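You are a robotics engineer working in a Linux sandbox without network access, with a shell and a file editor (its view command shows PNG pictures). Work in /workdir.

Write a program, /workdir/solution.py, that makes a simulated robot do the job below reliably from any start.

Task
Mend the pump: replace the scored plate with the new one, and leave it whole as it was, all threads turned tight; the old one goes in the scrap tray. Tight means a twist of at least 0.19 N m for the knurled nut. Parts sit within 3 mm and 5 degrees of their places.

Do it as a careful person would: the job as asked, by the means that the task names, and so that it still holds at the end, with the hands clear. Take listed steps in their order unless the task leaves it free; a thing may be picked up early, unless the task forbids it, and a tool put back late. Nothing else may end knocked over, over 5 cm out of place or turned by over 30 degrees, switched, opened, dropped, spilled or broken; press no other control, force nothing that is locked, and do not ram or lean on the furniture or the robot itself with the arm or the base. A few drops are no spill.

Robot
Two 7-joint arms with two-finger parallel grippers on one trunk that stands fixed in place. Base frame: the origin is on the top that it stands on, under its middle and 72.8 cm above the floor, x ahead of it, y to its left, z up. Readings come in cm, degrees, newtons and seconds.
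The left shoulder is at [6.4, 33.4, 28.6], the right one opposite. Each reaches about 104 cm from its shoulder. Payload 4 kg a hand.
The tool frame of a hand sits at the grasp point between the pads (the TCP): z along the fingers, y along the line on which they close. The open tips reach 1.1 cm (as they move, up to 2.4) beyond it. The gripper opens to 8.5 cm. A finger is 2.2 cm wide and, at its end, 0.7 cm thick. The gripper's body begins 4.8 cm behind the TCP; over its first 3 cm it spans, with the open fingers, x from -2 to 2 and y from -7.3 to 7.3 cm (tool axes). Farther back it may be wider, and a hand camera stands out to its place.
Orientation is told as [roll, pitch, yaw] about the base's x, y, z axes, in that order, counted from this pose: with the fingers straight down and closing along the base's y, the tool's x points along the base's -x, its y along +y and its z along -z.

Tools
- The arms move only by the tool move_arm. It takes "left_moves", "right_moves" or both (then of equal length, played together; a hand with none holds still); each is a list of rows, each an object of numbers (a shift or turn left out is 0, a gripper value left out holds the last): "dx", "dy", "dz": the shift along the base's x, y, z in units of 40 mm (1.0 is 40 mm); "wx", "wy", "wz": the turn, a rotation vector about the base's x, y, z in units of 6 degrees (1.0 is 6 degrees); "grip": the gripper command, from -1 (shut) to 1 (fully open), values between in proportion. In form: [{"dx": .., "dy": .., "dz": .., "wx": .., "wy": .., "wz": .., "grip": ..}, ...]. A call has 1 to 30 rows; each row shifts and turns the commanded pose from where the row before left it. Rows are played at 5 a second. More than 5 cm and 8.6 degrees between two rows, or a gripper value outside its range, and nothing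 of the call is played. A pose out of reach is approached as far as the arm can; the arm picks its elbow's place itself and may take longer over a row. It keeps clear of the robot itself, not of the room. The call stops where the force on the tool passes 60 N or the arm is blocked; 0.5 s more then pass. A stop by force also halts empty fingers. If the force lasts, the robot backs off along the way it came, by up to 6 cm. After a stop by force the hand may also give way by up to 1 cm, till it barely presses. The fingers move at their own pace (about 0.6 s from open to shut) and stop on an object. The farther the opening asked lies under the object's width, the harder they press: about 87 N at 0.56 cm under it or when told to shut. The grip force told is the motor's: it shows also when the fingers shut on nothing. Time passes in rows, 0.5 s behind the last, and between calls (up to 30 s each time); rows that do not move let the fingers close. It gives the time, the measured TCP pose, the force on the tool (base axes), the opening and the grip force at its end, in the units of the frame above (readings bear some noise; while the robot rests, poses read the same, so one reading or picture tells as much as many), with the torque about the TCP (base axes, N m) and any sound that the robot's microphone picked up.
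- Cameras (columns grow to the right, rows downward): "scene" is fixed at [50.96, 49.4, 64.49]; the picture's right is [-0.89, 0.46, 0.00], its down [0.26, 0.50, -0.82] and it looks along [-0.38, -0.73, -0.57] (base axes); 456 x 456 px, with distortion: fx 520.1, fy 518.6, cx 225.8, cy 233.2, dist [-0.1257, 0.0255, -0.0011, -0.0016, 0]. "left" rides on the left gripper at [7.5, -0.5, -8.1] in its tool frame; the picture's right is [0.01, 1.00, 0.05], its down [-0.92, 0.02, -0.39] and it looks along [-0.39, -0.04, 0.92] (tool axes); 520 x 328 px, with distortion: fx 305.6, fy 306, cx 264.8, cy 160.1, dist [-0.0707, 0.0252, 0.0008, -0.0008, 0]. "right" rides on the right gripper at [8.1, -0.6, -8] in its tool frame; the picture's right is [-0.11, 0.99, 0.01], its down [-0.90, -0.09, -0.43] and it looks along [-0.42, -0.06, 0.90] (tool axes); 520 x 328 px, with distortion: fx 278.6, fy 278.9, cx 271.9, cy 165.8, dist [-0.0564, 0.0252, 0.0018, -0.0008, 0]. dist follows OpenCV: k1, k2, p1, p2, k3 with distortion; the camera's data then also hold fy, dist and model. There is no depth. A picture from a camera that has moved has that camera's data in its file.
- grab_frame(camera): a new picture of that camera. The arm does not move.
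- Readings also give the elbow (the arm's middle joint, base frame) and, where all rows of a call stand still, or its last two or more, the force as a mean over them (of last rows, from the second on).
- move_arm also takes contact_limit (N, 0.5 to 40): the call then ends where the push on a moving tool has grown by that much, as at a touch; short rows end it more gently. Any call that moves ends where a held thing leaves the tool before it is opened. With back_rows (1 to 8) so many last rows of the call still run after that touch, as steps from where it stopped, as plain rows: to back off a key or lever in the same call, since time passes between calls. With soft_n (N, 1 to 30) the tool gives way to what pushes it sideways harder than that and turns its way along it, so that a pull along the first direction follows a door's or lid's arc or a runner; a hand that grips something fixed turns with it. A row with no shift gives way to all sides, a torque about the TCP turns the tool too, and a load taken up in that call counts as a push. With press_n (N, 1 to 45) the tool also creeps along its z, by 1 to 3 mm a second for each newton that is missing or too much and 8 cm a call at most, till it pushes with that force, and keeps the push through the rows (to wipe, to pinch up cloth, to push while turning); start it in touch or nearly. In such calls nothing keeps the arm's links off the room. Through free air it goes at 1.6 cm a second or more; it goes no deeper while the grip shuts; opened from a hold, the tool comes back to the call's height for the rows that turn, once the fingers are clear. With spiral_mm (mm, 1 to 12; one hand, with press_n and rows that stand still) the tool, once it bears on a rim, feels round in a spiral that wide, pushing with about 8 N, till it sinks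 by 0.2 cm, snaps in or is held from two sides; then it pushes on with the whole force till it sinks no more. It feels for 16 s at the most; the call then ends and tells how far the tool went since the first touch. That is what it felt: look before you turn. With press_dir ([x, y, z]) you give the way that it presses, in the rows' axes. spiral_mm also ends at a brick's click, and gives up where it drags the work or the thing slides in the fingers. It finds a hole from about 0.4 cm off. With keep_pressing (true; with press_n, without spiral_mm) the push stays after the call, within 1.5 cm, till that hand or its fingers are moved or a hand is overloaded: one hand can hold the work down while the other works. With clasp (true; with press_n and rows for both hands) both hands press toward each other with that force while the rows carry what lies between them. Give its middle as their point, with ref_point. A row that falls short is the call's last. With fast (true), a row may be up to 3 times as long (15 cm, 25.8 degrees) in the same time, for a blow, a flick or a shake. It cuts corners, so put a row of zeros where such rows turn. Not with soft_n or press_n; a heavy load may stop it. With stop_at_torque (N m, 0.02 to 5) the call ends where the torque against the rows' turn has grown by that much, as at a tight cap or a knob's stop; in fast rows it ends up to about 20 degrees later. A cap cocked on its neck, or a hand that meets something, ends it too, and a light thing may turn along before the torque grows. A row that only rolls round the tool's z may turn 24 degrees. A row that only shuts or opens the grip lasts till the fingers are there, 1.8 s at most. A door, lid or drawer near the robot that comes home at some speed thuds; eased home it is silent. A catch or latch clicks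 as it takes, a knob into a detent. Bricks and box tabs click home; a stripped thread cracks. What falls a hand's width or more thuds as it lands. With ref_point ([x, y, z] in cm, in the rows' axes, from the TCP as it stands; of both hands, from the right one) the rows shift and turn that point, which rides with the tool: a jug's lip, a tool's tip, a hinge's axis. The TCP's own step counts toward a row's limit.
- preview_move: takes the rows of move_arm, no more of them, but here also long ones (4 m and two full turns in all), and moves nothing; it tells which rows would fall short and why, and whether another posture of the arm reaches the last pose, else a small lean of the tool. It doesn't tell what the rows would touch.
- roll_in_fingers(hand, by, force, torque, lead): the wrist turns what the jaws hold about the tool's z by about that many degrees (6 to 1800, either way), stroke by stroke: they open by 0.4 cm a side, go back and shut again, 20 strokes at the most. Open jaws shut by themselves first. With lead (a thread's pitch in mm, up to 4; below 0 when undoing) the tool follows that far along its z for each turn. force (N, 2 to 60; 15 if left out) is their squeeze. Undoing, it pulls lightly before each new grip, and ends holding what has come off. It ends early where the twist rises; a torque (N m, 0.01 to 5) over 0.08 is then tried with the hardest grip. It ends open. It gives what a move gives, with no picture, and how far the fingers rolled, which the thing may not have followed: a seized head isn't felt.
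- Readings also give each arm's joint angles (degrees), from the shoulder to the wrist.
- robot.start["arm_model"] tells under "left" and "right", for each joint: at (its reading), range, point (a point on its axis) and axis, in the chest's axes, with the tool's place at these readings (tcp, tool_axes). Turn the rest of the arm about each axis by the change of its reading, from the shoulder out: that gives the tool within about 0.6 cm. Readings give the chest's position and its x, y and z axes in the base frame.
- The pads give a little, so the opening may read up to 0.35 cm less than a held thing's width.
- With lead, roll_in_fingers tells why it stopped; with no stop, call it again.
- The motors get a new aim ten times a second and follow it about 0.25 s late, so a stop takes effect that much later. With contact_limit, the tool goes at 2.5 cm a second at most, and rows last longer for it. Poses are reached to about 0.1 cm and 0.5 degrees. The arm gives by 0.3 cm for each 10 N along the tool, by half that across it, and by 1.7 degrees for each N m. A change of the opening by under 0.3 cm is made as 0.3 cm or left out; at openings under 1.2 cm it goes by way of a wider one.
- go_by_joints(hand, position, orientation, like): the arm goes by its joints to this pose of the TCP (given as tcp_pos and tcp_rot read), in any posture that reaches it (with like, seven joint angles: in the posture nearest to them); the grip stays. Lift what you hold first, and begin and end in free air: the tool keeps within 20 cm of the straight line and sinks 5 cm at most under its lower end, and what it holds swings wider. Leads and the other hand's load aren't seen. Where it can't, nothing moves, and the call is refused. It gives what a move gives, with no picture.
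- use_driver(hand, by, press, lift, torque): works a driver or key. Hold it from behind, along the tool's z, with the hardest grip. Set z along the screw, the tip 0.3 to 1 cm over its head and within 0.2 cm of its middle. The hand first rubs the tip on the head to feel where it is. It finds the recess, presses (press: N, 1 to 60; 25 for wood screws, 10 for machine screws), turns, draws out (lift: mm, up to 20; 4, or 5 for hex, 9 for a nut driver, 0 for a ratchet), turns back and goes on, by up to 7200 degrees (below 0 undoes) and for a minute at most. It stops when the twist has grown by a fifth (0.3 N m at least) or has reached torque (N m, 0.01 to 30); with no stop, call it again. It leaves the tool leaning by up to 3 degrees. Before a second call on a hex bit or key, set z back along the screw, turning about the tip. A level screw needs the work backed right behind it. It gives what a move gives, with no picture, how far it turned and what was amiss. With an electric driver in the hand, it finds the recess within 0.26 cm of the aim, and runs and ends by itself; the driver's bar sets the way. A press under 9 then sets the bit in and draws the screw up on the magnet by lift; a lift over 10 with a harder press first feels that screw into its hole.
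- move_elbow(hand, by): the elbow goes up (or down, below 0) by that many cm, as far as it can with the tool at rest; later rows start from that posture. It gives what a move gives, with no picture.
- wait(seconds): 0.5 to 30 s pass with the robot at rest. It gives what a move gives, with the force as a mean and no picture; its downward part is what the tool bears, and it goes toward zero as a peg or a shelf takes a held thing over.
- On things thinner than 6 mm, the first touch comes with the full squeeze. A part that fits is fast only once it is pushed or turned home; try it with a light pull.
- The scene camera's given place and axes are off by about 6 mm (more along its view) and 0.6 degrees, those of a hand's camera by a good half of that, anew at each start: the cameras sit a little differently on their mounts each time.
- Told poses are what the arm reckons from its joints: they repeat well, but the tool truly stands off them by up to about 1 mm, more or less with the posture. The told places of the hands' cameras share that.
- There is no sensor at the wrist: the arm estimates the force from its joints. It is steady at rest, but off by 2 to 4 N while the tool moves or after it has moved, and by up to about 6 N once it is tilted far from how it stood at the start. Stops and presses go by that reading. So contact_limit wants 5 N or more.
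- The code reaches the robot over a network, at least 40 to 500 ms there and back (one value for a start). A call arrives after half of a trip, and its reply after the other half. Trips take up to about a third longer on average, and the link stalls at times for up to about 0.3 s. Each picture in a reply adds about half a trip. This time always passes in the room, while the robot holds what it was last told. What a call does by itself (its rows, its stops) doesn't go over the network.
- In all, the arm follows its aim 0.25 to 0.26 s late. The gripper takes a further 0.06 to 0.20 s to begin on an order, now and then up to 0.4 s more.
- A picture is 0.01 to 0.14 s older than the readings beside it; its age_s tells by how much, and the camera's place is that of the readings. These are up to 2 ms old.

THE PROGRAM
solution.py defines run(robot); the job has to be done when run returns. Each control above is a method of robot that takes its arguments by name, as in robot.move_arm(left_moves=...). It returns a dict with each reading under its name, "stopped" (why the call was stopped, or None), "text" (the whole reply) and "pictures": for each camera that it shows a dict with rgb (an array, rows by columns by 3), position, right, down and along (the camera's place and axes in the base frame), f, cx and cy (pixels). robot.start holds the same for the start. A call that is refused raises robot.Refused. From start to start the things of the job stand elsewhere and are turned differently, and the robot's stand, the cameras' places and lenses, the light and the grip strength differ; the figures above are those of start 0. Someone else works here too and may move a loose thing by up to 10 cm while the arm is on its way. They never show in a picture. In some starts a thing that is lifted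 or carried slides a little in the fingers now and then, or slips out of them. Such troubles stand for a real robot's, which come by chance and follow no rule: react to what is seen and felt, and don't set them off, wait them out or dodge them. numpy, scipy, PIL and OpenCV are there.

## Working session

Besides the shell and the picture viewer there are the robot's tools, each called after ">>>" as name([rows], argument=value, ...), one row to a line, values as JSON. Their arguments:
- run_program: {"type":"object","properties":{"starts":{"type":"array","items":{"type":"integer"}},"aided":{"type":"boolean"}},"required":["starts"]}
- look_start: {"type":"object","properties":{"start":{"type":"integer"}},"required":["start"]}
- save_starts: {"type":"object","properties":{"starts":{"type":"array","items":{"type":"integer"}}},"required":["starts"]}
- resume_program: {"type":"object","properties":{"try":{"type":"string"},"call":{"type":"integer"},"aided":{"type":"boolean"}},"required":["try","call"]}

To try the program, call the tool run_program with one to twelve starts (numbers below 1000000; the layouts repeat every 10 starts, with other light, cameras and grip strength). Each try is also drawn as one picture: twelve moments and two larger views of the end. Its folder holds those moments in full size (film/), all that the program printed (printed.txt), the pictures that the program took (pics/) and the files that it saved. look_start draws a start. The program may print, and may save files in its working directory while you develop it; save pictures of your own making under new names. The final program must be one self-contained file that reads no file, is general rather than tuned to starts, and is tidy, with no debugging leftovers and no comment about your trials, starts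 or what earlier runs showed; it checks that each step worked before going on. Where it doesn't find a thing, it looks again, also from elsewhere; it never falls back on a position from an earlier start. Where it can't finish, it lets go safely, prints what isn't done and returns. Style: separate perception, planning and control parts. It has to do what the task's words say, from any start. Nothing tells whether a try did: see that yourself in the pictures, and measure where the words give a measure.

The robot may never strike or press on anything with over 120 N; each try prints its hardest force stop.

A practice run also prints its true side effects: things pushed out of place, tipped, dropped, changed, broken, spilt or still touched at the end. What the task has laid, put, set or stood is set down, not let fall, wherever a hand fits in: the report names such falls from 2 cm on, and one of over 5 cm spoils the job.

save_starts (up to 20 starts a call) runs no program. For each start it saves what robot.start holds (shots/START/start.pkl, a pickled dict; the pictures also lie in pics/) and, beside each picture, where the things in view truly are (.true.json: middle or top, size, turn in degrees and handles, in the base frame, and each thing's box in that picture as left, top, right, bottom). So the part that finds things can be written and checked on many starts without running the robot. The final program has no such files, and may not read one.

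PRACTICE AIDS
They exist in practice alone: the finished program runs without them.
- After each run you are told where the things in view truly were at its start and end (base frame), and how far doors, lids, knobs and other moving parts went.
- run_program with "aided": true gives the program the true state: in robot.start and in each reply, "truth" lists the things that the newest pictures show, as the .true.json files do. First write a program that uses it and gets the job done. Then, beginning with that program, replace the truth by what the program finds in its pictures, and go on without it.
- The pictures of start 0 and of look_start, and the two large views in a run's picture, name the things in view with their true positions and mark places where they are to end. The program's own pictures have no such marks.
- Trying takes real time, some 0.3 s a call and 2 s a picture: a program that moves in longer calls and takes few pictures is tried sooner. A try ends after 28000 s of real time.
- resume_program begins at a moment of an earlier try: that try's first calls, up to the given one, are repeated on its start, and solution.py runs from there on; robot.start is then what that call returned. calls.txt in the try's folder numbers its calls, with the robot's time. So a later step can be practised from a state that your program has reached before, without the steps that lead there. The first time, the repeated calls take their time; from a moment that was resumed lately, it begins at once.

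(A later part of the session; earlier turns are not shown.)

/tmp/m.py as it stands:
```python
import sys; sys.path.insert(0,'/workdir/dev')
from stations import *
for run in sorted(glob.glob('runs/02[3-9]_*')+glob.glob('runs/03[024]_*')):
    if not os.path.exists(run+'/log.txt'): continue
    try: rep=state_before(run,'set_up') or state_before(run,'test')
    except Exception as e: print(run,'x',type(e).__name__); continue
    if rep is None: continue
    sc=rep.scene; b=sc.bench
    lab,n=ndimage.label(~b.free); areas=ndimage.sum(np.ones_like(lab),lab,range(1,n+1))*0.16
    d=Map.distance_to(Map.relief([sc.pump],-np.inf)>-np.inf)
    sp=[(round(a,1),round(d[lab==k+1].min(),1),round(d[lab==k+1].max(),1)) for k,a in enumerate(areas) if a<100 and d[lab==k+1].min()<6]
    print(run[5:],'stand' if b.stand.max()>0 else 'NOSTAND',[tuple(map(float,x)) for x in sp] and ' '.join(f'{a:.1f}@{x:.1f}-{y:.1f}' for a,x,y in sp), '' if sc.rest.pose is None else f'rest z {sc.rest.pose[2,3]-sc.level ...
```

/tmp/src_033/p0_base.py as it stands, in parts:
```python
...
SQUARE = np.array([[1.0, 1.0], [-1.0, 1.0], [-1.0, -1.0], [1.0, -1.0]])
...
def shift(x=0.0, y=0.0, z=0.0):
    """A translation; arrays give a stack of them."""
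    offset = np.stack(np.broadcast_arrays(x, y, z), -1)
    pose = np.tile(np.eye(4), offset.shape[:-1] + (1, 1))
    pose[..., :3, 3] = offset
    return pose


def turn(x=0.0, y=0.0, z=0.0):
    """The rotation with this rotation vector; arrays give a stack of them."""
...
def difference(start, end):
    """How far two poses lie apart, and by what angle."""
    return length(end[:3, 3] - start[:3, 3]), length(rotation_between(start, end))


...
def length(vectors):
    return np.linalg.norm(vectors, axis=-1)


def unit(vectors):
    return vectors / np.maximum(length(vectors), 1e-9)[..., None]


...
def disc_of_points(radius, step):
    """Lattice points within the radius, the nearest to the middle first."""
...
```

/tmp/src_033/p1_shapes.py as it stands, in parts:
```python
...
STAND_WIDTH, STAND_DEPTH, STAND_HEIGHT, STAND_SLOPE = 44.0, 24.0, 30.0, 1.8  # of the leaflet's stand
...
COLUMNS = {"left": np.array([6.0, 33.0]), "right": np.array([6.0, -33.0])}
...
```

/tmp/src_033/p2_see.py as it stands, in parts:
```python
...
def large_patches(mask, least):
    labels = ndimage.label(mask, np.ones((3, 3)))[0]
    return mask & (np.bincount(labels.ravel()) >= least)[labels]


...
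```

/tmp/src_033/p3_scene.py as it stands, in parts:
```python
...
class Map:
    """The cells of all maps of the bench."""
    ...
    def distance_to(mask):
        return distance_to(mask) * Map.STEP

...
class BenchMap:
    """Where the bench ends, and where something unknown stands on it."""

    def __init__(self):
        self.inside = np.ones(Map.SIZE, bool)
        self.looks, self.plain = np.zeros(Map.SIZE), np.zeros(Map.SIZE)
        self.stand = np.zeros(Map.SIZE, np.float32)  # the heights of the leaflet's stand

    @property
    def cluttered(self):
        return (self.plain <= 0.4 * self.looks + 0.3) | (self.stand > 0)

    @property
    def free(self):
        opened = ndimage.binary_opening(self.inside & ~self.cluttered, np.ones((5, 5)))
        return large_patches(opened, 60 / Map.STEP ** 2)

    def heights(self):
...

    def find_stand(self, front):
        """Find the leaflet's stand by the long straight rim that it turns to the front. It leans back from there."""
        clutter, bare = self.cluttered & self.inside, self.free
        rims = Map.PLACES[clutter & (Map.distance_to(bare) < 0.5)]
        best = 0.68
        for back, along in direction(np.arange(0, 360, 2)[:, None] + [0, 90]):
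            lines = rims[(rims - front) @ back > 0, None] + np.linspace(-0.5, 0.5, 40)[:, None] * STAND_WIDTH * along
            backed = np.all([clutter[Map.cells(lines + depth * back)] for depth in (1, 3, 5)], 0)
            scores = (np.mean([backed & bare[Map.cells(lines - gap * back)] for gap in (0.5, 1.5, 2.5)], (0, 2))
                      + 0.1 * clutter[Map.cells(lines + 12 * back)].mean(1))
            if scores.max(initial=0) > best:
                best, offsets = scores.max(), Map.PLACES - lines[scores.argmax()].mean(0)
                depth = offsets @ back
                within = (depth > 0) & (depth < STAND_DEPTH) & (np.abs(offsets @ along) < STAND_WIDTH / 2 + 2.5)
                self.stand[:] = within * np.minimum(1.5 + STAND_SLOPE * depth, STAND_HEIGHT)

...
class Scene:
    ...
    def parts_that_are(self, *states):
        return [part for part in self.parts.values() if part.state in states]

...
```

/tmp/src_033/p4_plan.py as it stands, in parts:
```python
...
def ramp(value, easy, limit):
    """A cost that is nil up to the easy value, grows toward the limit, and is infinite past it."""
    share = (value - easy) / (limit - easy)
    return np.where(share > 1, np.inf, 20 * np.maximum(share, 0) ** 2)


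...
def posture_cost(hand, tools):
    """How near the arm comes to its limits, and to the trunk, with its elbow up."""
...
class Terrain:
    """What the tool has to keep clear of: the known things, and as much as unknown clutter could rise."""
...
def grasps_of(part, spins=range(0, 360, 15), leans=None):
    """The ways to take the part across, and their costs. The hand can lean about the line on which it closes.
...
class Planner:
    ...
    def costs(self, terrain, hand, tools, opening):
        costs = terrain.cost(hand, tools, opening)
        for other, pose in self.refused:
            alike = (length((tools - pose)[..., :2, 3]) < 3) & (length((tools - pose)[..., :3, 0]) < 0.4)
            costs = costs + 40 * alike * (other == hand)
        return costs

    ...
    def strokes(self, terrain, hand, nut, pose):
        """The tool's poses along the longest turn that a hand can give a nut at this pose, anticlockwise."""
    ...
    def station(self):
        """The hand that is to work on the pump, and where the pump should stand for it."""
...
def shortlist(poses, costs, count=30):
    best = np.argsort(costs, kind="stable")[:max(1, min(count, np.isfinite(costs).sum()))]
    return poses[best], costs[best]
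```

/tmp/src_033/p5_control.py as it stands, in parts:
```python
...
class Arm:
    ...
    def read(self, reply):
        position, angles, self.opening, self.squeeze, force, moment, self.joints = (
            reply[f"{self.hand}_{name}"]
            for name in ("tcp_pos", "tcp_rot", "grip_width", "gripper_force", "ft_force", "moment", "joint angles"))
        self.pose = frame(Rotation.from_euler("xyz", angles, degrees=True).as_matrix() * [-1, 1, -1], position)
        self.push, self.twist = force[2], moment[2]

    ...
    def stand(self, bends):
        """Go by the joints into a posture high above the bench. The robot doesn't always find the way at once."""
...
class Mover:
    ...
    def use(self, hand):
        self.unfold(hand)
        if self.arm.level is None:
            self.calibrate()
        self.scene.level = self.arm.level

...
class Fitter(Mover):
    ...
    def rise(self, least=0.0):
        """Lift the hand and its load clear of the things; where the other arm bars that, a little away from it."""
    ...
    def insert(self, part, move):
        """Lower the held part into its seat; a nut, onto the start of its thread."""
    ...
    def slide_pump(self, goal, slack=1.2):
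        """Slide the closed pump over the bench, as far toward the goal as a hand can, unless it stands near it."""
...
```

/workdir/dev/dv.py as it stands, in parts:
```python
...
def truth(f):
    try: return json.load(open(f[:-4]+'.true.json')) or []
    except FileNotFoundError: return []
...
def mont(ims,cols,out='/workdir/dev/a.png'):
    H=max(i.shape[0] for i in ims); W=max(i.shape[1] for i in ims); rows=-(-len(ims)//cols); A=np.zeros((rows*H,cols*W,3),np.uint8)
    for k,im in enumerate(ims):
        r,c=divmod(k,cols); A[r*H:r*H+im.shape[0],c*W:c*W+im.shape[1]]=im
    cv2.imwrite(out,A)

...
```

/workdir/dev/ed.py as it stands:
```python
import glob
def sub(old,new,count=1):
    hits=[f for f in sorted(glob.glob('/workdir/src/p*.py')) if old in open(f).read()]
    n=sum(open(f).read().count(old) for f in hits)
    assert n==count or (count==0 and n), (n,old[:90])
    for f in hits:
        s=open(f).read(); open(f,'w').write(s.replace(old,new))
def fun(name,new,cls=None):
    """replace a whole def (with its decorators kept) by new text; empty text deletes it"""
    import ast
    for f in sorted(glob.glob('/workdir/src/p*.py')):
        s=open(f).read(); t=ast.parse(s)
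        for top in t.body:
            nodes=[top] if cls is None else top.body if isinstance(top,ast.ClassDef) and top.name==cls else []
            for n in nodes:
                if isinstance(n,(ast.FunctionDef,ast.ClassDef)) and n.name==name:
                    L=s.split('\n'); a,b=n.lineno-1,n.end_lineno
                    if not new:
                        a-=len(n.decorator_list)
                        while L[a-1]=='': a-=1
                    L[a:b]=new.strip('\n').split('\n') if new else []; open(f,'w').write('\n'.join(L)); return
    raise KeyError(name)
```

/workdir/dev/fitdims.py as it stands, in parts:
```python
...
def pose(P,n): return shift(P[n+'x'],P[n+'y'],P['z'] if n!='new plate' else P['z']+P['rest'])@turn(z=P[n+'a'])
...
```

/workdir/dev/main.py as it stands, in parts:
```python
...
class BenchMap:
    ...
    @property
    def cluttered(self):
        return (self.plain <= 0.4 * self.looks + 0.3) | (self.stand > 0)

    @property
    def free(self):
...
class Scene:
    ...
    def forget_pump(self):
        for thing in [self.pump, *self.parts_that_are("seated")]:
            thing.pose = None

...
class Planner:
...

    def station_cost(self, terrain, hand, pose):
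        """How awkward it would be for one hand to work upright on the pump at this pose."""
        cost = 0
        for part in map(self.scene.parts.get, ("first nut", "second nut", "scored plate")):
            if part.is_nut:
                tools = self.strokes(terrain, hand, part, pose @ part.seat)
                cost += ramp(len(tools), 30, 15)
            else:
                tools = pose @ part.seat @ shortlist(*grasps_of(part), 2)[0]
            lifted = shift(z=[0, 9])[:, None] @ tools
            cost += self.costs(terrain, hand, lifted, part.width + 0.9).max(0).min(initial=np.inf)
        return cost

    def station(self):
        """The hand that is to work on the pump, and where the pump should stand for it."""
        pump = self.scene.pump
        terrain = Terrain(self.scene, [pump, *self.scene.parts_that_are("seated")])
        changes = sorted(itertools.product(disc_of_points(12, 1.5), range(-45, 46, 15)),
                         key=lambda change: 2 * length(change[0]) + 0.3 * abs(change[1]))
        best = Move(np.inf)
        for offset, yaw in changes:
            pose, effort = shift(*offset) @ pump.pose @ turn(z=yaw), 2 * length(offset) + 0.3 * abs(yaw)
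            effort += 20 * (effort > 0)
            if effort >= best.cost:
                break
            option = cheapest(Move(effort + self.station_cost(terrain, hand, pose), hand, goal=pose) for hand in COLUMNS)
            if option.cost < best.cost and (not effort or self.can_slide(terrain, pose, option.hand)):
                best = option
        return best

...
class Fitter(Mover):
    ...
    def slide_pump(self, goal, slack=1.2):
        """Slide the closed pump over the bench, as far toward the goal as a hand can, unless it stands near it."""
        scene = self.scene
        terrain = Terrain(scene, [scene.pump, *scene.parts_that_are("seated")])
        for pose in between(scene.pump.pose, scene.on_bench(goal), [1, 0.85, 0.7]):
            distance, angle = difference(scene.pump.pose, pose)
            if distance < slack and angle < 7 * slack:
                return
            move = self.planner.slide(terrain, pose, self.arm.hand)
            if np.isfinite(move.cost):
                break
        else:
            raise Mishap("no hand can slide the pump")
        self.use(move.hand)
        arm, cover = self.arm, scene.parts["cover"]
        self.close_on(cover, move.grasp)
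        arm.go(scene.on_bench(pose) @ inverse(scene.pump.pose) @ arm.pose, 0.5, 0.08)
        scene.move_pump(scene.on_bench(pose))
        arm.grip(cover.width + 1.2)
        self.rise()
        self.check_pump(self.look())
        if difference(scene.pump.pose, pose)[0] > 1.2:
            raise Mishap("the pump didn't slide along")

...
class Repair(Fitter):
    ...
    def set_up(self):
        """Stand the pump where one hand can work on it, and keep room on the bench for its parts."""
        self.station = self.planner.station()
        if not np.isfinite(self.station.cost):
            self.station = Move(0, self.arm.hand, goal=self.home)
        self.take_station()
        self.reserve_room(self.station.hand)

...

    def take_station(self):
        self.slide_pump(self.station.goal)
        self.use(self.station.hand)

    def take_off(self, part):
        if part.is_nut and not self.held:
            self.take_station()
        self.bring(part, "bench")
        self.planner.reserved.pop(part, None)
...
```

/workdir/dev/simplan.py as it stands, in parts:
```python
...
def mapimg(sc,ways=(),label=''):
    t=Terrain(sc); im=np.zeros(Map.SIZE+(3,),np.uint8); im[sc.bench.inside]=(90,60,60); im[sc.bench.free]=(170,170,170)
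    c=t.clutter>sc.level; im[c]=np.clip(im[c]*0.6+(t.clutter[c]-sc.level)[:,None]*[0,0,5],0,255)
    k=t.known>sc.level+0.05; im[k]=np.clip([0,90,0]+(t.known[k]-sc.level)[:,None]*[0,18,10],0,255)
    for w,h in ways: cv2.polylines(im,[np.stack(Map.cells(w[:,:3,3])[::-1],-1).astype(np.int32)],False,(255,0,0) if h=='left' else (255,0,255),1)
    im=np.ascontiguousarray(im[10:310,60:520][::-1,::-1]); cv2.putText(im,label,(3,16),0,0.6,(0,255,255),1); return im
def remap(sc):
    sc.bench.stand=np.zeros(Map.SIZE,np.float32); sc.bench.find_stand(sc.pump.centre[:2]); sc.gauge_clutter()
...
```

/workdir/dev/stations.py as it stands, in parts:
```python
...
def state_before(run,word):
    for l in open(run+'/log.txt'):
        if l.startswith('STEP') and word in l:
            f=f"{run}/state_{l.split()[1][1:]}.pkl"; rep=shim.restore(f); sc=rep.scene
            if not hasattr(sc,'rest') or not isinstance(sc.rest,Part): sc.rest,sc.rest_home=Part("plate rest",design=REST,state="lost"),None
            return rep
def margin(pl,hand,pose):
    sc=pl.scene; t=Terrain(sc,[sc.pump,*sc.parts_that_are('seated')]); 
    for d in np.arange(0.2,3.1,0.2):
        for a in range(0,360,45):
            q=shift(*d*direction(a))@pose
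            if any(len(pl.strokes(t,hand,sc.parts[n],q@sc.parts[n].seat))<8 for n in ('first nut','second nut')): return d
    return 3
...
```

```bash
cd /workdir && sed -i "s/runs\/02\[3-9\]_\*/runs\/02[5-9]_*/; s/    sc=rep.scene; b=sc.bench/    sc=rep.scene; b=sc.bench\n    if not hasattr(b,'stand'): continue/" /tmp/m.py && python /tmp/m.py > /tmp/o.txt 2>&1; wc -l /tmp/o.txt; grep -v " stand \[\] $" /tmp/o.txt | cut -c1-170; sed -n 135,310p src/p2_see.py
```

```text
43 /tmp/o.txt
026_start240 NOSTAND 0.2@1.2-1.2 0.3@1.1-1.2 
026_start241 NOSTAND 1.0@1.1-1.4 
026_start242 stand 0.2@1.1-1.1 0.2@1.1-1.1 0.2@1.1-1.1 0.2@1.1-1.1 0.2@1.1-1.1 1.6@1.7-3.5 0.2@1.1-1.1 
026_start243 stand 0.3@1.1-1.4 0.2@1.1-1.1 
026_start244 NOSTAND 0.3@1.1-1.2 0.6@1.1-1.2 0.6@1.1-1.3 0.6@1.1-1.2 0.5@1.1-1.2 0.5@1.1-1.2 1.6@1.1-1.4 0.6@1.1-1.3 0.2@1.1-1.1 
026_start245 NOSTAND 0.2@2.8-2.8 0.2@1.1-1.1 1.3@1.1-1.2 0.3@1.1-1.2 0.5@1.2-1.6 
026_start246 stand 0.2@4.4-4.4 
026_start247 NOSTAND 0.5@3.2-3.3 0.3@3.2-3.2 1.0@3.0-3.2 0.5@3.0-3.2 0.6@1.1-1.6 0.2@1.1-1.1 
026_start248 NOSTAND [] 
026_start249 stand 0.6@2.6-3.0 
028_start262 stand 0.2@2.9-2.9 0.2@1.1-1.1 0.2@1.1-1.1 0.2@1.1-1.1 0.2@1.1-1.1 0.2@1.1-1.1 0.2@1.1-1.1 
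029_start270 stand 0.8@5.4-6.7 2.1@1.1-1.6 0.3@1.1-1.4 
029_start271 stand 1.4@3.8-4.6 
029_start272 stand 0.2@1.1-1.1 
029_start274 NOSTAND 1.0@1.2-2.8 0.2@1.1-1.1 0.5@1.1-1.2 0.2@1.3-1.3 
029_start275 NOSTAND 21.8@1.1-2.4 
029_start276 stand 0.3@1.2-1.2 
029_start277 NOSTAND 0.2@1.1-1.1 
029_start278 NOSTAND 0.2@4.7-4.7 0.2@4.6-4.6 0.3@1.1-1.2 0.3@1.1-1.2 0.3@1.1-1.2 0.2@1.1-1.1 4.8@1.1-2.1 0.2@1.1-1.1 0.3@1.1-1.4 0.2@1.7-1.7 0.6@1.1-1.2 0.3@1.1-1.2 
029_start286 stand 0.3@1.2-1.6 
030_start243 stand 0.2@1.1-1.1 
030_start248 NOSTAND 0.2@1.2-1.2 
030_start278 NOSTAND 0.5@4.6-4.8 0.5@4.6-4.8 0.2@1.1-1.1 4.2@1.1-2.4 0.6@1.1-1.2 0.3@1.2-1.2 0.2@1.1-1.1 0.2@1.2-1.2 
030_start281 NOSTAND [] 
030_start285 NOSTAND 23.8@1.1-3.6 
030_start286 stand 0.3@1.2-1.6 
030_start288 stand 0.2@4.1-4.1 0.8@1.1-1.2 0.3@1.2-1.2 
030_start298 NOSTAND 0.3@1.1-1.2 0.2@1.1-1.1 0.3@1.1-1.2 0.2@1.1-1.1 0.8@1.1-1.7 0.2@1.1-1.1 
032_start208 NOSTAND 0.6@4.8-5.0 1.0@1.1-1.7 0.2@1.1-1.1 rest z -0.12
032_start248 NOSTAND 0.2@1.2-1.2 rest z 0.05
032_start268 NOSTAND 0.2@1.1-1.1 rest z 0.31
032_start288 NOSTAND 0.2@1.2-1.2 0.2@1.2-1.2 rest z 0.06
034_start313 stand [] rest z 0.02
034_start323 stand [] rest z 0.01
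034_start333 stand 0.3@1.1-1.3 0.2@1.1-1.1 0.2@1.1-1.1 0.2@1.1-1.1 0.2@1.1-1.1 0.2@1.1-1.1 0.2@1.1-1.1 0.2@1.1-1.1 0.2@1.1-1.1 0.2@1.1-1.1 0.2@1.1-1.1 0.2@1.1-1.1 0.2@1.1
034_start343 stand [] rest z -0.01
034_start403 stand [] rest z -0.68
034_start413 NOSTAND 0.2@3.4-3.4 0.2@1.1-1.1 0.2@1.1-1.1 0.2@1.1-1.1 0.2@1.1-1.1 0.2@1.1-1.1 0.2@1.1-1.1 0.2@1.1-1.1 0.2@1.1-1.1 0.2@1.1-1.1 0.2@1.1-1.1 0.2@1.1-1.1 0.2@1
        sight = self.clear.copy()
        for thing in things:
            if self.sees(apply(thing.pose, thing.shape.hull)).any():
                for prism in thing.shape.solids:
                    self.blot(sight, apply(thing.pose, prism.corners), border)
        return sight

    def without(self, things):
        """The view blind to the edges of known things, which might pass for those of another."""
        view = copy.copy(self)
        view.forget()
        view.clear = self.clear.copy()
        for thing in things:
            edges = self.edges_of(thing.shape, thing.pose, [other for other in things if other is not thing])
            stretch = (edges[:, 1] - edges[:, 0])[:, None] * thing.shape.spacing * [[-25], [25]]
            ends = self.project(apply(thing.pose, edges[:, :1] + stretch))
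            cv2.polylines(view.clear, list(ends.round().astype(np.int32)), False, 0, 3)
        return view

    def edges_of(self, shape, pose, around=()):
        """The shape's edges that show here, as pairs of close points in the shape's frame."""
        edges = shape.edges_from(self.eye_in(pose))
        return edges[self.sees(apply(pose, edges[:, 0]), around)]

    def edge_offsets(self, pixel_pairs, reach):
        """How far beside each expected edge the likeliest edge of the picture lies; NaN where there is none."""
        if not len(pixel_pairs):
            return np.zeros(0)
        pixels, normals = pixel_pairs[:, 0], normals_of(pixel_pairs)
        steps = np.arange(-reach - 0.5, reach + 0.6, 0.5)
        at = (pixels[:, None] + normals[:, None] * steps[:, None]).astype(np.float32)
        gx, gy = (cv2.remap(gradient, at, None, cv2.INTER_CUBIC) for gradient in self.gradients)
        nx, ny = normals.T[:, :, None, None]
        across, along = length(gx * nx + gy * ny), length(gy * nx - gx * ny)
        before, here, after = across[:, :-2], across[:, 1:-1], across[:, 2:]
        peak = (here >= before) & (here > after) & (here > self.grain) & (here > 1.7 * along[:, 1:-1])
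        merit = peak * np.sqrt(np.minimum(here, 8 * self.grain)) * np.exp(-(steps[1:-1] / reach) ** 2)
        best = np.arange(len(pixels)), merit.argmax(1)
        bend = np.maximum(2 * here[best] - before[best] - after[best], 1e-9)
        return np.where(peak[best], steps[1:-1][best[1]] + 0.25 * (after[best] - before[best]) / bend, np.nan)

    def colour_share(self, shape, pose, around=()):
        """How much of the shape shows its colour here, and at how many points that was tried."""
        points = apply(pose, shape.patches_from(self.eye_in(pose)))
        matches = self.colours[shape.colour][self.cells(points[self.sees(points, around)])]
        return matches.sum(), len(matches)


def white_of(views):
    """The colour that one camera gives to the grey of the bench, which the robot stands on."""
    ahead = at_height(lattice(np.arange(8.0, 25, 2), np.arange(-45.0, 46, 2)), 0.0).reshape(-1, 3)
    pixels = np.vstack([view.picture["rgb"][view.cells(ahead[view.sees(ahead)])] for view in views]
                       + [views[0].picture["rgb"][30::60, 30::60].reshape(-1, 3)]) + 1.0
    pixels = pixels[pixels.min(1) > 0.6 * pixels.max(1)]
    return np.median(pixels / pixels.mean(1, keepdims=True), 0) * np.median(pixels.mean(1))


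def normals_of(pixel_pairs):
    return unit(pixel_pairs[:, 1] - pixel_pairs[:, 0])[:, ::-1] * [1, -1]


@dataclass
class Match:
    """A pose for a shape, and the share of its edges and colour that the pictures bear out."""
    pose: np.ndarray
    support: float


def best_of(matches):
    return max(matches, key=lambda match: match.support, default=Match(np.eye(4), 0.0))


def edge_support(hits, normals):
    """The share of edges that were found. Edges that run only one way don't make a good match."""
    weights = (normals @ direction(np.arange(0, 180, 15)).T) ** 2
    return np.sqrt(hits.sum() / (len(hits) + 12) * (hits @ weights / (weights.sum(0) + 4)).min())


def fit(shape, pose, views, spread, around=(), reach=5, pivot=None):
    """Lay the shape's edges on the pictures' edges, from as far as the reach, in pixels.

    The spread tells how far the pose may be off along and about the pivot's axes.
    """
    pivot = pose @ shift(*shape.middle) if pivot is None else pivot
    offset = inverse(pivot) @ pose
    basis = np.diag(np.array(spread, float))[np.array(spread) > 0]
    state = np.zeros(len(basis))

    def posed(values):
        return nudged(pivot, values @ basis) @ offset

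    for reaches in ((reach, 0.7 * reach, 3), (2, 1.5)):
        edges = [view.edges_of(shape, posed(state), around) for view in views]
        for span in reaches:
            trials = [posed(values) for values in (state, *(state + 0.01 * np.eye(len(basis))))]
            pixels = [view.project(apply(np.array(trials)[:, None], e)) for view, e in zip(views, edges)]
            gaps = np.concatenate([view.edge_offsets(p[0], span) for view, p in zip(views, pixels)])
            pixels = np.concatenate(pixels, 1)
            slopes = 100 * np.einsum("knd,nd->nk", pixels[1:, :, 0] - pixels[0, :, 0], normals_of(pixels[0]))
            found, gaps = np.isfinite(gaps), np.nan_to_num(gaps)
            step = np.zeros(len(basis))
            for width in (1.0, 0.6, 0.4, 0.4):
                weighted = slopes.T * found / (1 + ((gaps - slopes @ step) / (width * span)) ** 2) ** 2
                step = np.linalg.solve(weighted @ slopes + span ** 2 * np.eye(len(basis)),
                                       weighted @ gaps - span ** 2 * state)
            state = state + step
    borne_out = edge_support(found * np.exp(-((gaps - slopes @ step) / 1.2) ** 2), normals_of(pixels[0]))
    coloured, tried = np.sum([view.colour_share(shape, posed(state), around) for view in views], 0)
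    return Match(posed(state), borne_out * min(1.0, 0.4 + 1.2 * (coloured + 0.5) / (tried + 1)))


def likeness(shape, view, poses, typical, blur):
    """How well each of many poses, all much like the typical one, lays the shape on like edges and on its colour."""
    edges, patches = shape.sketch_from(view.eye_in(typical))
    slants = slant_class(bearing(normals_of(view.project(apply(typical, edges)))))
    cells = view.cells(apply(poses, edges[:, 0]))
    blur = max(1.5, blur * view.picture["f"] / length(typical[:3, 3] - view.eye))
    alike, across = (np.exp(-(view.to_edges[((slants + k) % SLANTS, *cells)] / blur) ** 2) for k in (0, SLANTS // 2))
    coloured = view.colours[shape.colour][view.cells(apply(poses, patches))]
    return np.where(view.clear[cells], alike - 0.5 * across, 0.1).mean(1) * (0.3 + coloured.sum(1) / (len(patches) + 1))


def improved(match, shape, views, spread, around=()):
    """Get a match out of a near miss: narrow a cloud of poses down to the likeliest, and fit anew from there."""
    chance = np.random.default_rng(0)
    pivot = match.pose @ shift(*shape.middle)
    spread = np.array(spread, float)
    rivals = [match]
    for _ in range(3):
        middle, deviations = 0.7 * spread * chance.standard_normal(6), np.diag(spread)
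        for blur in np.geomspace(0.6, 0.1, 12):
            changes = np.vstack([middle, middle + chance.standard_normal((150, len(deviations))) @ deviations])
            poses = nudged(pivot, changes.T) @ shift(*-shape.middle)
            best = np.argsort(-sum(likeness(shape, view, poses, poses[0], blur) for view in views))[:16]
            deviations = np.vstack([(changes[best] - middle) / 4, 0.2 * blur * np.diag(spread)])
            middle = changes[best].mean(0)
        rivals.append(fit(shape, poses[best[0]], views, spread, around))
    best = best_of(rivals)
    return improved(best, shape, views, spread, around) if best.support > match.support + 0.03 else best


def may_be_at(shape, view, places, step):
    """At which places the view shows edges and the shape's colour close by."""
    gaps = np.maximum(distance_to(view.colours[shape.colour] > 0), view.to_edges.min(0))
    gaps = np.pad(gaps[1:-1, 1:-1], 1, constant_values=np.inf)
    near = (0.5 * shape.radius + step) * view.picture["f"] / length(places - view.eye)
    return gaps[view.cells(places + UP * min(shape.height, shape.radius) / 2)] < near


def search(shape, views, places, attitudes, step, count, ground=None, per_place=3):
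    """The likeliest poses of a shape, of all the attitudes at all the places, or resting on a map's ground."""
    places = places[sum(may_be_at(shape, view, places, step) for view in views) >= len(views) / 2]
    tiles = np.floor((places - places[:1]) / [8, 8, 3] + 0.5)
    found = []
    for tile in np.unique(tiles, axis=0):
        group = places[(tiles == tile).all(1)]
        for attitude in attitudes:
            poses = shift(*group.T) @ attitude
            if ground is not None:
                poses[:, 2, 3] -= headroom(ground, poses, shape.core)
            scores = sum(likeness(shape, view, poses, poses.mean(0), 0.8 * step) for view in views)
            found.append((scores.max(), poses[scores.argmax()] @ shift(*shape.middle)))
    kept = []
    for _, pose in sorted(found, key=lambda item: -item[0])[:400]:
        angles = [angle for gap, angle in (difference(pose, other) for other in kept) if gap < 2]
        if len(kept) < count and len(angles) < per_place and min(angles, default=180) > 35:
            kept.append(pose)
    return [pose @ shift(*-shape.middle) for pose in kept]
```

```bash
cd /workdir && python - <<'E'
import sys; sys.path.insert(0,'dev')
from ed import *
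sub("""    def cluttered(self):
        return (self.plain <= 0.4 * self.looks + 0.3) | (self.stand > 0)
""","""    def cluttered(self):
        \"\"\"Where the bench doesn't look bare. Specks and thin lines are only shadows and rims.\"\"\"
        return ndimage.binary_opening(self.plain <= 0.4 * self.looks + 0.3, np.ones((4, 4))) | (self.stand > 0)
""")
E
cat > /tmp/m.py <<'E'
import sys; sys.path.insert(0,'/workdir/dev')
from stations import *
ims=[]
for run in sys.argv[1:]:
    run='runs/'+run
    rep=state_before(run,'set_up') or state_before(run,'test'); sc=rep.scene; simplan.remap(sc)
    st=[t for f in glob.glob(run+'/pics/*.png') for t in truth(f) if t['name']=='pump leaflet']
    ways=[]
    if st:
        t=st[0]; print(run,t['centre'],t['size'],t['yaw'],t.get('tilt'),sc.bench.stand.max())
        ways=[(shift(*t['centre'])@turn(z=t['yaw'])@shift(*(np.vstack([SQUARE,SQUARE[:1]])*[22,10]).T),'left')]
    ims.append(simplan.mapimg(sc,ways,label=run[5:]))
mont(ims,3)
E
python /tmp/m.py 034_start413 034_start333 026_start240 026_start241 026_start244 029_start275 029_start277 029_start278 030_start285 026_start242 026_start246 026_start249
```

```text
runs/034_start413 [46.0, 16.5, 13.9] [45.0, 20.6, 28.4] -148.0 0 0.0
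runs/034_start333 [45.4, 16.9, 13.9] [45.0, 20.6, 28.4] -146.0 0 30.0
runs/026_start240 [-17.8, -22.9, 12.5] [42.4, 19.4, 26.8] 88.0 0 0.0
runs/026_start241 [-11.7, -28.4, 12.9] [43.4, 19.9, 27.4] 98.0 0 0.0
runs/026_start244 [-14.5, -30.7, 13.8] [45.2, 20.7, 28.6] 89.0 0 0.0
runs/029_start275 [-20.8, -7.1, 13.6] [44.2, 20.2, 27.9] 96.0 0 0.0
runs/029_start277 [-18.8, -15.6, 12.8] [41.1, 18.8, 25.9] 92.0 0 0.0
runs/029_start278 [-14.1, -27.5, 12.0] [39.9, 18.3, 25.2] 78.0 0 0.0
runs/030_start285 [-20.8, -7.1, 13.6] [44.2, 20.2, 27.9] 96.0 0 0.0
runs/026_start242 [50.2, -18.2, 12.4] [41.1, 18.9, 26.0] -60.0 0 30.0
runs/026_start246 [47.5, -25.4, 13.9] [44.2, 20.3, 27.9] -85.0 0 30.0
runs/026_start249 [44.0, -9.0, 11.8] [40.0, 18.3, 25.2] -107.0 0 30.0
```

View /workdir/dev/a.png

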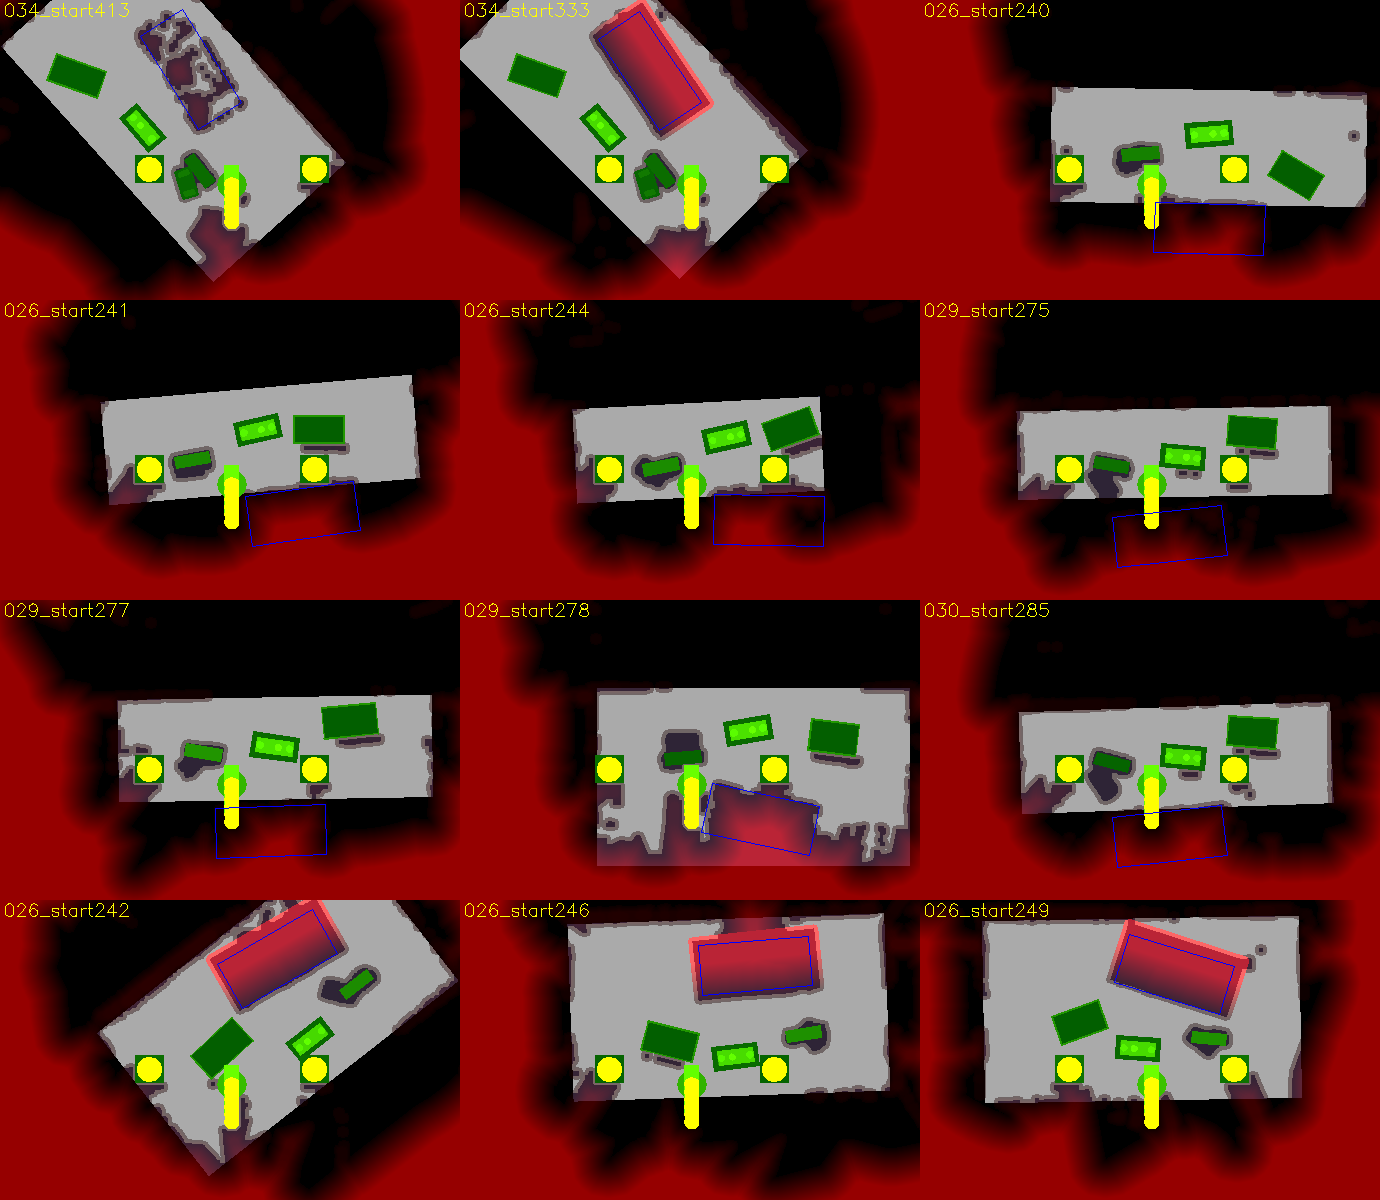

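```bash
cd /workdir && python - <<'E'
import sys; sys.path.insert(0,'dev')
from ed import *
s=open('src/p3_scene.py').read()
a=s.index("    @property\n    def cluttered"); b=s.index("    def find_stand")
s=s[:a]+'''    def bare(self, within=True):
        """Where it looks like bare bench. Small gaps in clutter don't; specks and thin lines, which are shadows, do."""
        plain = within & (self.plain > 0.4 * self.looks + 0.3) & (self.stand == 0)
        wide = large_patches(ndimage.binary_opening(plain, np.ones((5, 5))), 60 / Map.STEP ** 2)
        return ndimage.binary_closing(wide, np.ones((5, 5)))

    @property
    def free(self):
        return self.bare(self.inside)

    def heights(self):
        """How high the clutter may rise."""
        bare = self.bare()
        return ~bare * np.minimum(1.5 + STAND_SLOPE * Map.distance_to(bare), STAND_HEIGHT)

'''+s[b:]
open('src/p3_scene.py','w').write(s)
sub("""        clutter, bare = self.cluttered & self.inside, self.free
""","""        bare = self.free
        clutter = self.inside & ~bare
""")
E
grep -n "cluttered" src/*.py; python /tmp/m.py 034_start413 034_start333 026_start240 026_start241 026_start244 029_start275 029_start277 029_start278 030_start285 026_start242 026_start246 026_start249 | cut -c1-20,60-
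```

```text
runs/034_start413 [48.0 0 30.0
runs/034_start333 [46.0 0 30.0
runs/026_start240 [-8.0 0 0.0
runs/026_start241 [-8.0 0 0.0
runs/026_start244 [-9.0 0 0.0
runs/029_start275 [-.0 0 0.0
runs/029_start277 [-2.0 0 0.0
runs/029_start278 [-8.0 0 0.0
runs/030_start285 [-.0 0 0.0
runs/026_start242 [50.0 0 30.0
runs/026_start246 [45.0 0 30.0
runs/026_start249 [47.0 0 30.0
```

View /workdir/dev/a.png

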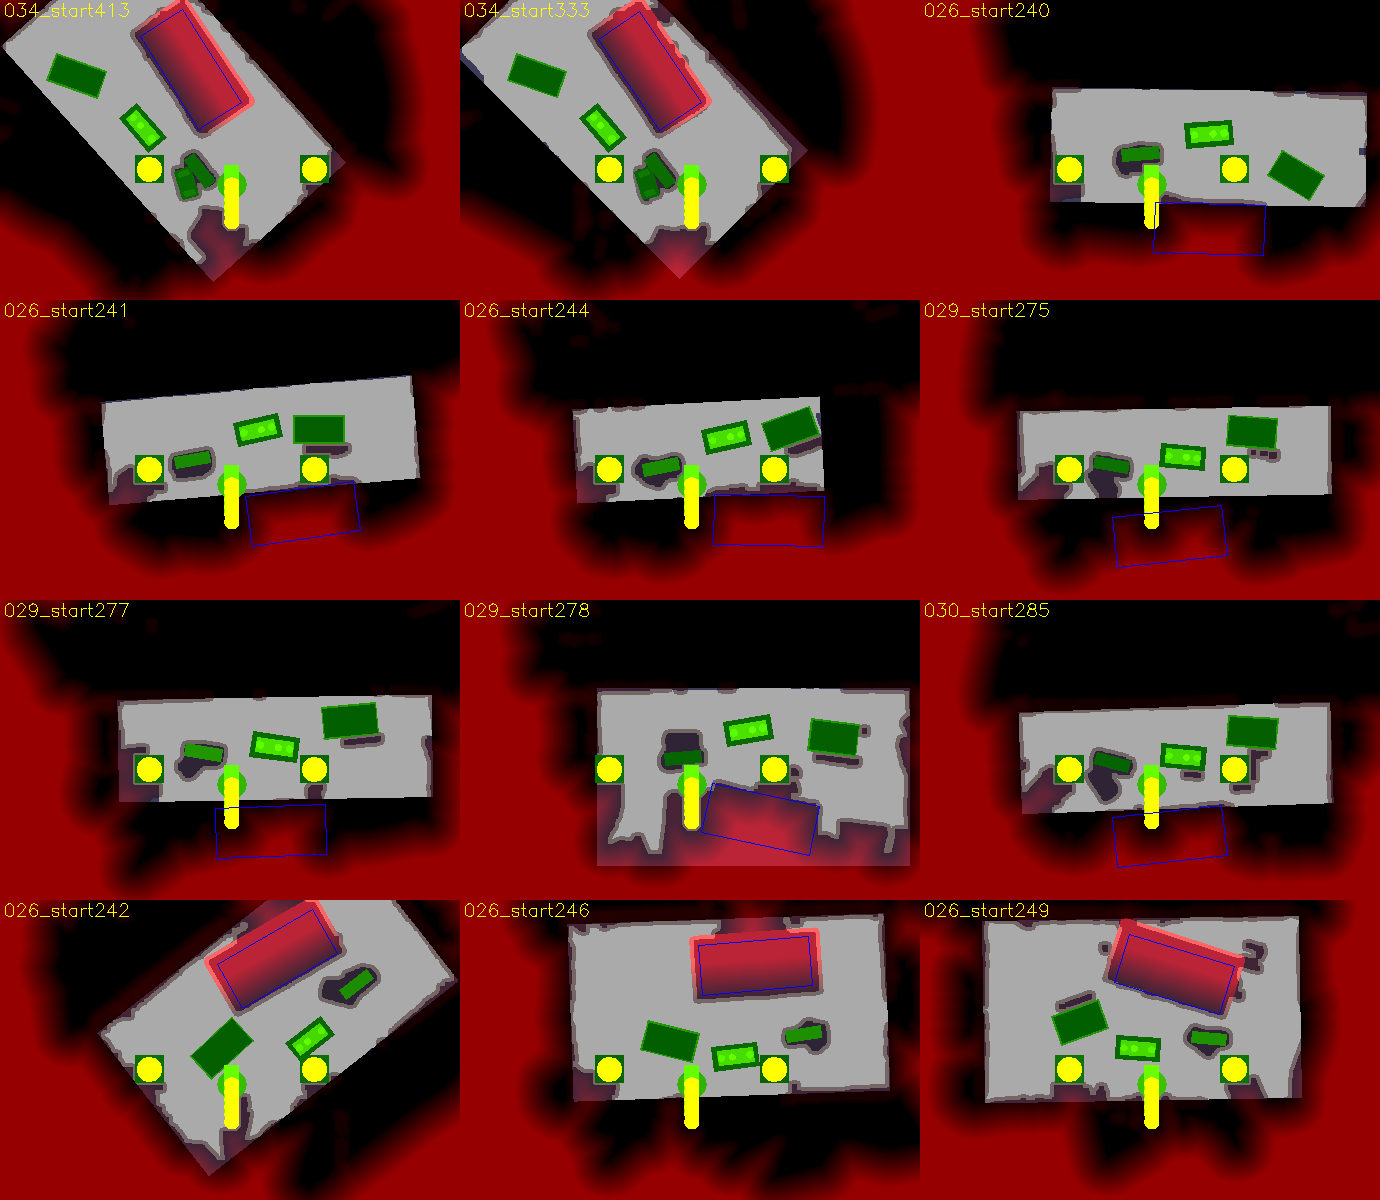

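```bash
cd /workdir && python - <<'E'
import sys; sys.path.insert(0,'dev')
from ed import *
fun('station_cost','''
    def station_cost(self, terrain, hand, pose):
        """How awkward it would be for one hand to work upright on the pump at this pose, or a little nearer or farther."""
        cost, outward = 0, unit(pose[:2, 3] - COLUMNS[hand])
        for part in map(self.scene.parts.get, ("first nut", "second nut", "scored plate")):
            if part.is_nut:
                tools = self.strokes(terrain, hand, part, pose @ part.seat)
                strayed = shift(*np.outer(outward, [-1, 1]))[:, None] @ tools
                cost += ramp(np.isfinite(posture_cost(hand, strayed)).all(0).sum(), 30, 15)
            else:
                tools = pose @ part.seat @ shortlist(*grasps_of(part), 2)[0]
            lifted = shift(z=[0, 9])[:, None] @ tools
            cost += self.costs(terrain, hand, lifted, part.width + 0.9).max(0).min(initial=np.inf)
        return cost
''','Planner')
sub("""        pump = self.scene.pump
        terrain = Terrain(self.scene, [pump, *self.scene.parts_that_are("seated")])
        changes = sorted(itertools.product(disc_of_points(12, 1.5), range(-45, 46, 15)),
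""","""        pump, terrain = self.scene.pump, Terrain(self.scene, self.scene.whole_pump)
        changes = sorted(itertools.product(disc_of_points(18, 1.5), range(-45, 46, 15)),
""")
sub("""Terrain(scene, [scene.pump, *scene.parts_that_are("seated")])""","Terrain(scene, scene.whole_pump)")
sub("""        for thing in [self.pump, *self.parts_that_are("seated")]:""","""        for thing in self.whole_pump:""",2)
sub("""    @property
    def over_pump(self):""","""    @property
    def whole_pump(self):
        return [self.pump, *self.parts_that_are("seated")]

    @property
    def over_pump(self):""")
fun('take_station','''
    def take_station(self):
        """Slide the pump to its station, unless it stands near there and well within the hand's reach."""
        scene, hand = self.scene, self.station.hand
        cost = self.planner.station_cost(Terrain(scene, scene.whole_pump), hand, scene.pump.pose)
        self.slide_pump(self.station.goal, 1.2 if np.isfinite(cost) else 0.5)
        self.use(hand)
''','Repair')
E
cat > /tmp/m2.py <<'E'
import sys; sys.path.insert(0,'/workdir/dev')
from stations import *
for run in sorted(glob.glob('runs/02[5-9]_*')+glob.glob('runs/03[024]_*'),key=lambda r:r[-1]):
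    if not os.path.exists(run+'/log.txt'): continue
    try: rep=state_before(run,'set_up') or state_before(run,'test')
    except Exception as e: print(run,'x',type(e).__name__); continue
    if rep is None: continue
    sc=rep.scene; b=sc.bench; pl=rep.planner; simplan.remap(sc)
    st=[t for f in sorted(glob.glob(run+'/pics/*.png'))[:40] for t in truth(f) if t['name']=='pump leaflet']
    o='nostand' if b.stand.max()==0 else 'stand off by '+(str(np.round(length(Map.PLACES[b.stand>0].mean(0)-st[0]['centre'][:2]),1)) if st else '?')
    t0=time.time(); s=pl.station()
    print(run[5:],o,f"{s.cost:.0f}",s.hand,np.round(difference(s.goal,sc.pump.pose),1),np.round(s.goal[:2,3]),'margin',round(margin(pl,s.hand,s.goal),1),f'{time.time()-t0:.1f}s',flush=True)
E
python /tmp/m2.py 2>&1 | sed 's/_start/ /' | paste - - 
```

```text
029 270 stand off by 2.6 0 left [0. 0.] [ 20. -23.] margin 3 0.2s	025 230 stand off by 1.4 0 left [0. 0.] [ 20. -23.] margin 3 0.2s
026 240 nostand 0 left [0. 0.] [ 20. -23.] margin 3 0.2s	025 231 nostand 0 left [0. 0.] [ 22. -10.] margin 3 0.2s
029 271 stand off by 1.0 0 left [0. 0.] [ 22. -10.] margin 3 0.2s	026 241 nostand 0 left [0. 0.] [ 22. -10.] margin 3 0.2s
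030 281 nostand 0 left [0. 0.] [ 22. -10.] margin 3 0.2s	028 262 stand off by 1.6 31 left [5.4 0. ] [ 21. -27.] margin 3 0.8s
026 242 stand off by 1.3 31 left [5.4 0. ] [ 21. -27.] margin 3 0.9s	029 272 stand off by 1.8 32 left [5.4 0. ] [ 21. -27.] margin 3 0.9s
025 232 stand off by 2.2 31 left [5.4 0. ] [ 21. -27.] margin 3 0.9s	030 272 stand off by 1.6 32 left [5.4 0. ] [ 21. -27.] margin 3 1.0s
025 233 stand off by 0.8 39 right [9. 0.] [23. 27.] margin 3 2.9s	026 253 stand off by 1.6 39 right [9. 0.] [23. 27.] margin 3 2.6s
026 243 stand off by 1.2 38 right [9. 0.] [22. 27.] margin 3 2.5s	029 283 stand off by 1.5 39 right [9. 0.] [23. 27.] margin 3 2.7s
034 313 stand off by 0.9 39 right [9. 0.] [23. 27.] margin 3 2.8s	030 283 stand off by 2.4 38 right [9. 0.] [22. 27.] margin 3 2.7s
030 243 stand off by 1.2 38 right [9. 0.] [22. 27.] margin 3 2.7s	034 343 stand off by 3.9 39 right [9. 0.] [22. 27.] margin 3 2.7s
034 323 stand off by 1.5 39 right [9. 0.] [23. 27.] margin 3 2.7s	034 333 stand off by 1.3 39 right [9. 0.] [23. 27.] margin 3 2.9s
034 403 stand off by 3.3 39 right [9. 0.] [23. 27.] margin 3 2.8s	034 413 stand off by 1.0 39 right [9. 0.] [23. 27.] margin 3 2.9s
026 244 nostand 0 left [0. 0.] [ 19. -14.] margin 3 0.2s	025 234 stand off by 3.0 0 left [0. 0.] [ 19. -14.] margin 3 0.3s
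029 274 nostand 0 left [0. 0.] [ 19. -14.] margin 3 0.2s	026 245 nostand 9 left [0. 0.] [ 11. -12.] margin 3 0.2s
029 275 nostand 9 left [0. 0.] [ 11. -12.] margin 3 0.2s	025 235 nostand 9 left [0. 0.] [ 11. -12.] margin 3 0.2s
030 285 nostand 9 left [0. 0.] [ 11. -12.] margin 3 0.2s	029 276 stand off by 0.9 31 left [5.4 0. ] [ 14. -13.] margin 3 0.9s
029 286 stand off by 0.9 31 left [5.4 0. ] [ 14. -13.] margin 3 0.9s	026 246 stand off by 0.4 31 left [5.4 0. ] [ 14. -13.] margin 3 0.8s
025 236 stand off by 1.4 31 left [5.4 0. ] [ 14. -13.] margin 3 0.9s	030 286 stand off by 0.9 31 left [5.4 0. ] [ 14. -13.] margin 3 0.9s
029 277 nostand 27 left [3.4 0. ] [ 18. -16.] margin 3 0.6s	025 237 nostand 27 left [3.4 0. ] [ 18. -16.] margin 3 0.5s
026 247 nostand 27 left [3.4 0. ] [ 18. -16.] margin 3 0.6s	026 248 nostand 0 left [0. 0.] [ 22. -23.] margin 3 0.2s
029 278 nostand 0 left [0. 0.] [ 22. -23.] margin 3 0.2s	030 248 stand off by 2.9 0 left [0. 0.] [ 22. -23.] margin 3 0.2s
030 288 stand off by 51.5 0 left [0. 0.] [ 22. -23.] margin 3 0.2s	032 288 nostand 0 left [0. 0.] [ 22. -23.] margin 3 0.2s
032 208 nostand 0 left [0. 0.] [ 21. -23.] margin 3 0.2s	032 248 stand off by 1.9 0 left [0. 0.] [ 22. -23.] margin 3 0.2s
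030 298 nostand 0 left [0. 0.] [ 21. -23.] margin 3 0.2s	032 268 nostand 0 left [0. 0.] [ 22. -23.] margin 3 0.3s
030 278 stand off by 1.9 0 left [0. 0.] [ 22. -23.] margin 3 0.2s	025 239 stand off by 2.8 0 right [0. 0.] [14.  6.] margin 3 0.2s
029 279 stand off by 1.7 0 right [0. 0.] [14.  6.] margin 3 0.2s	026 249 stand off by 2.2 0 right [0. 0.] [14.  6.] margin 3 0.2s
```

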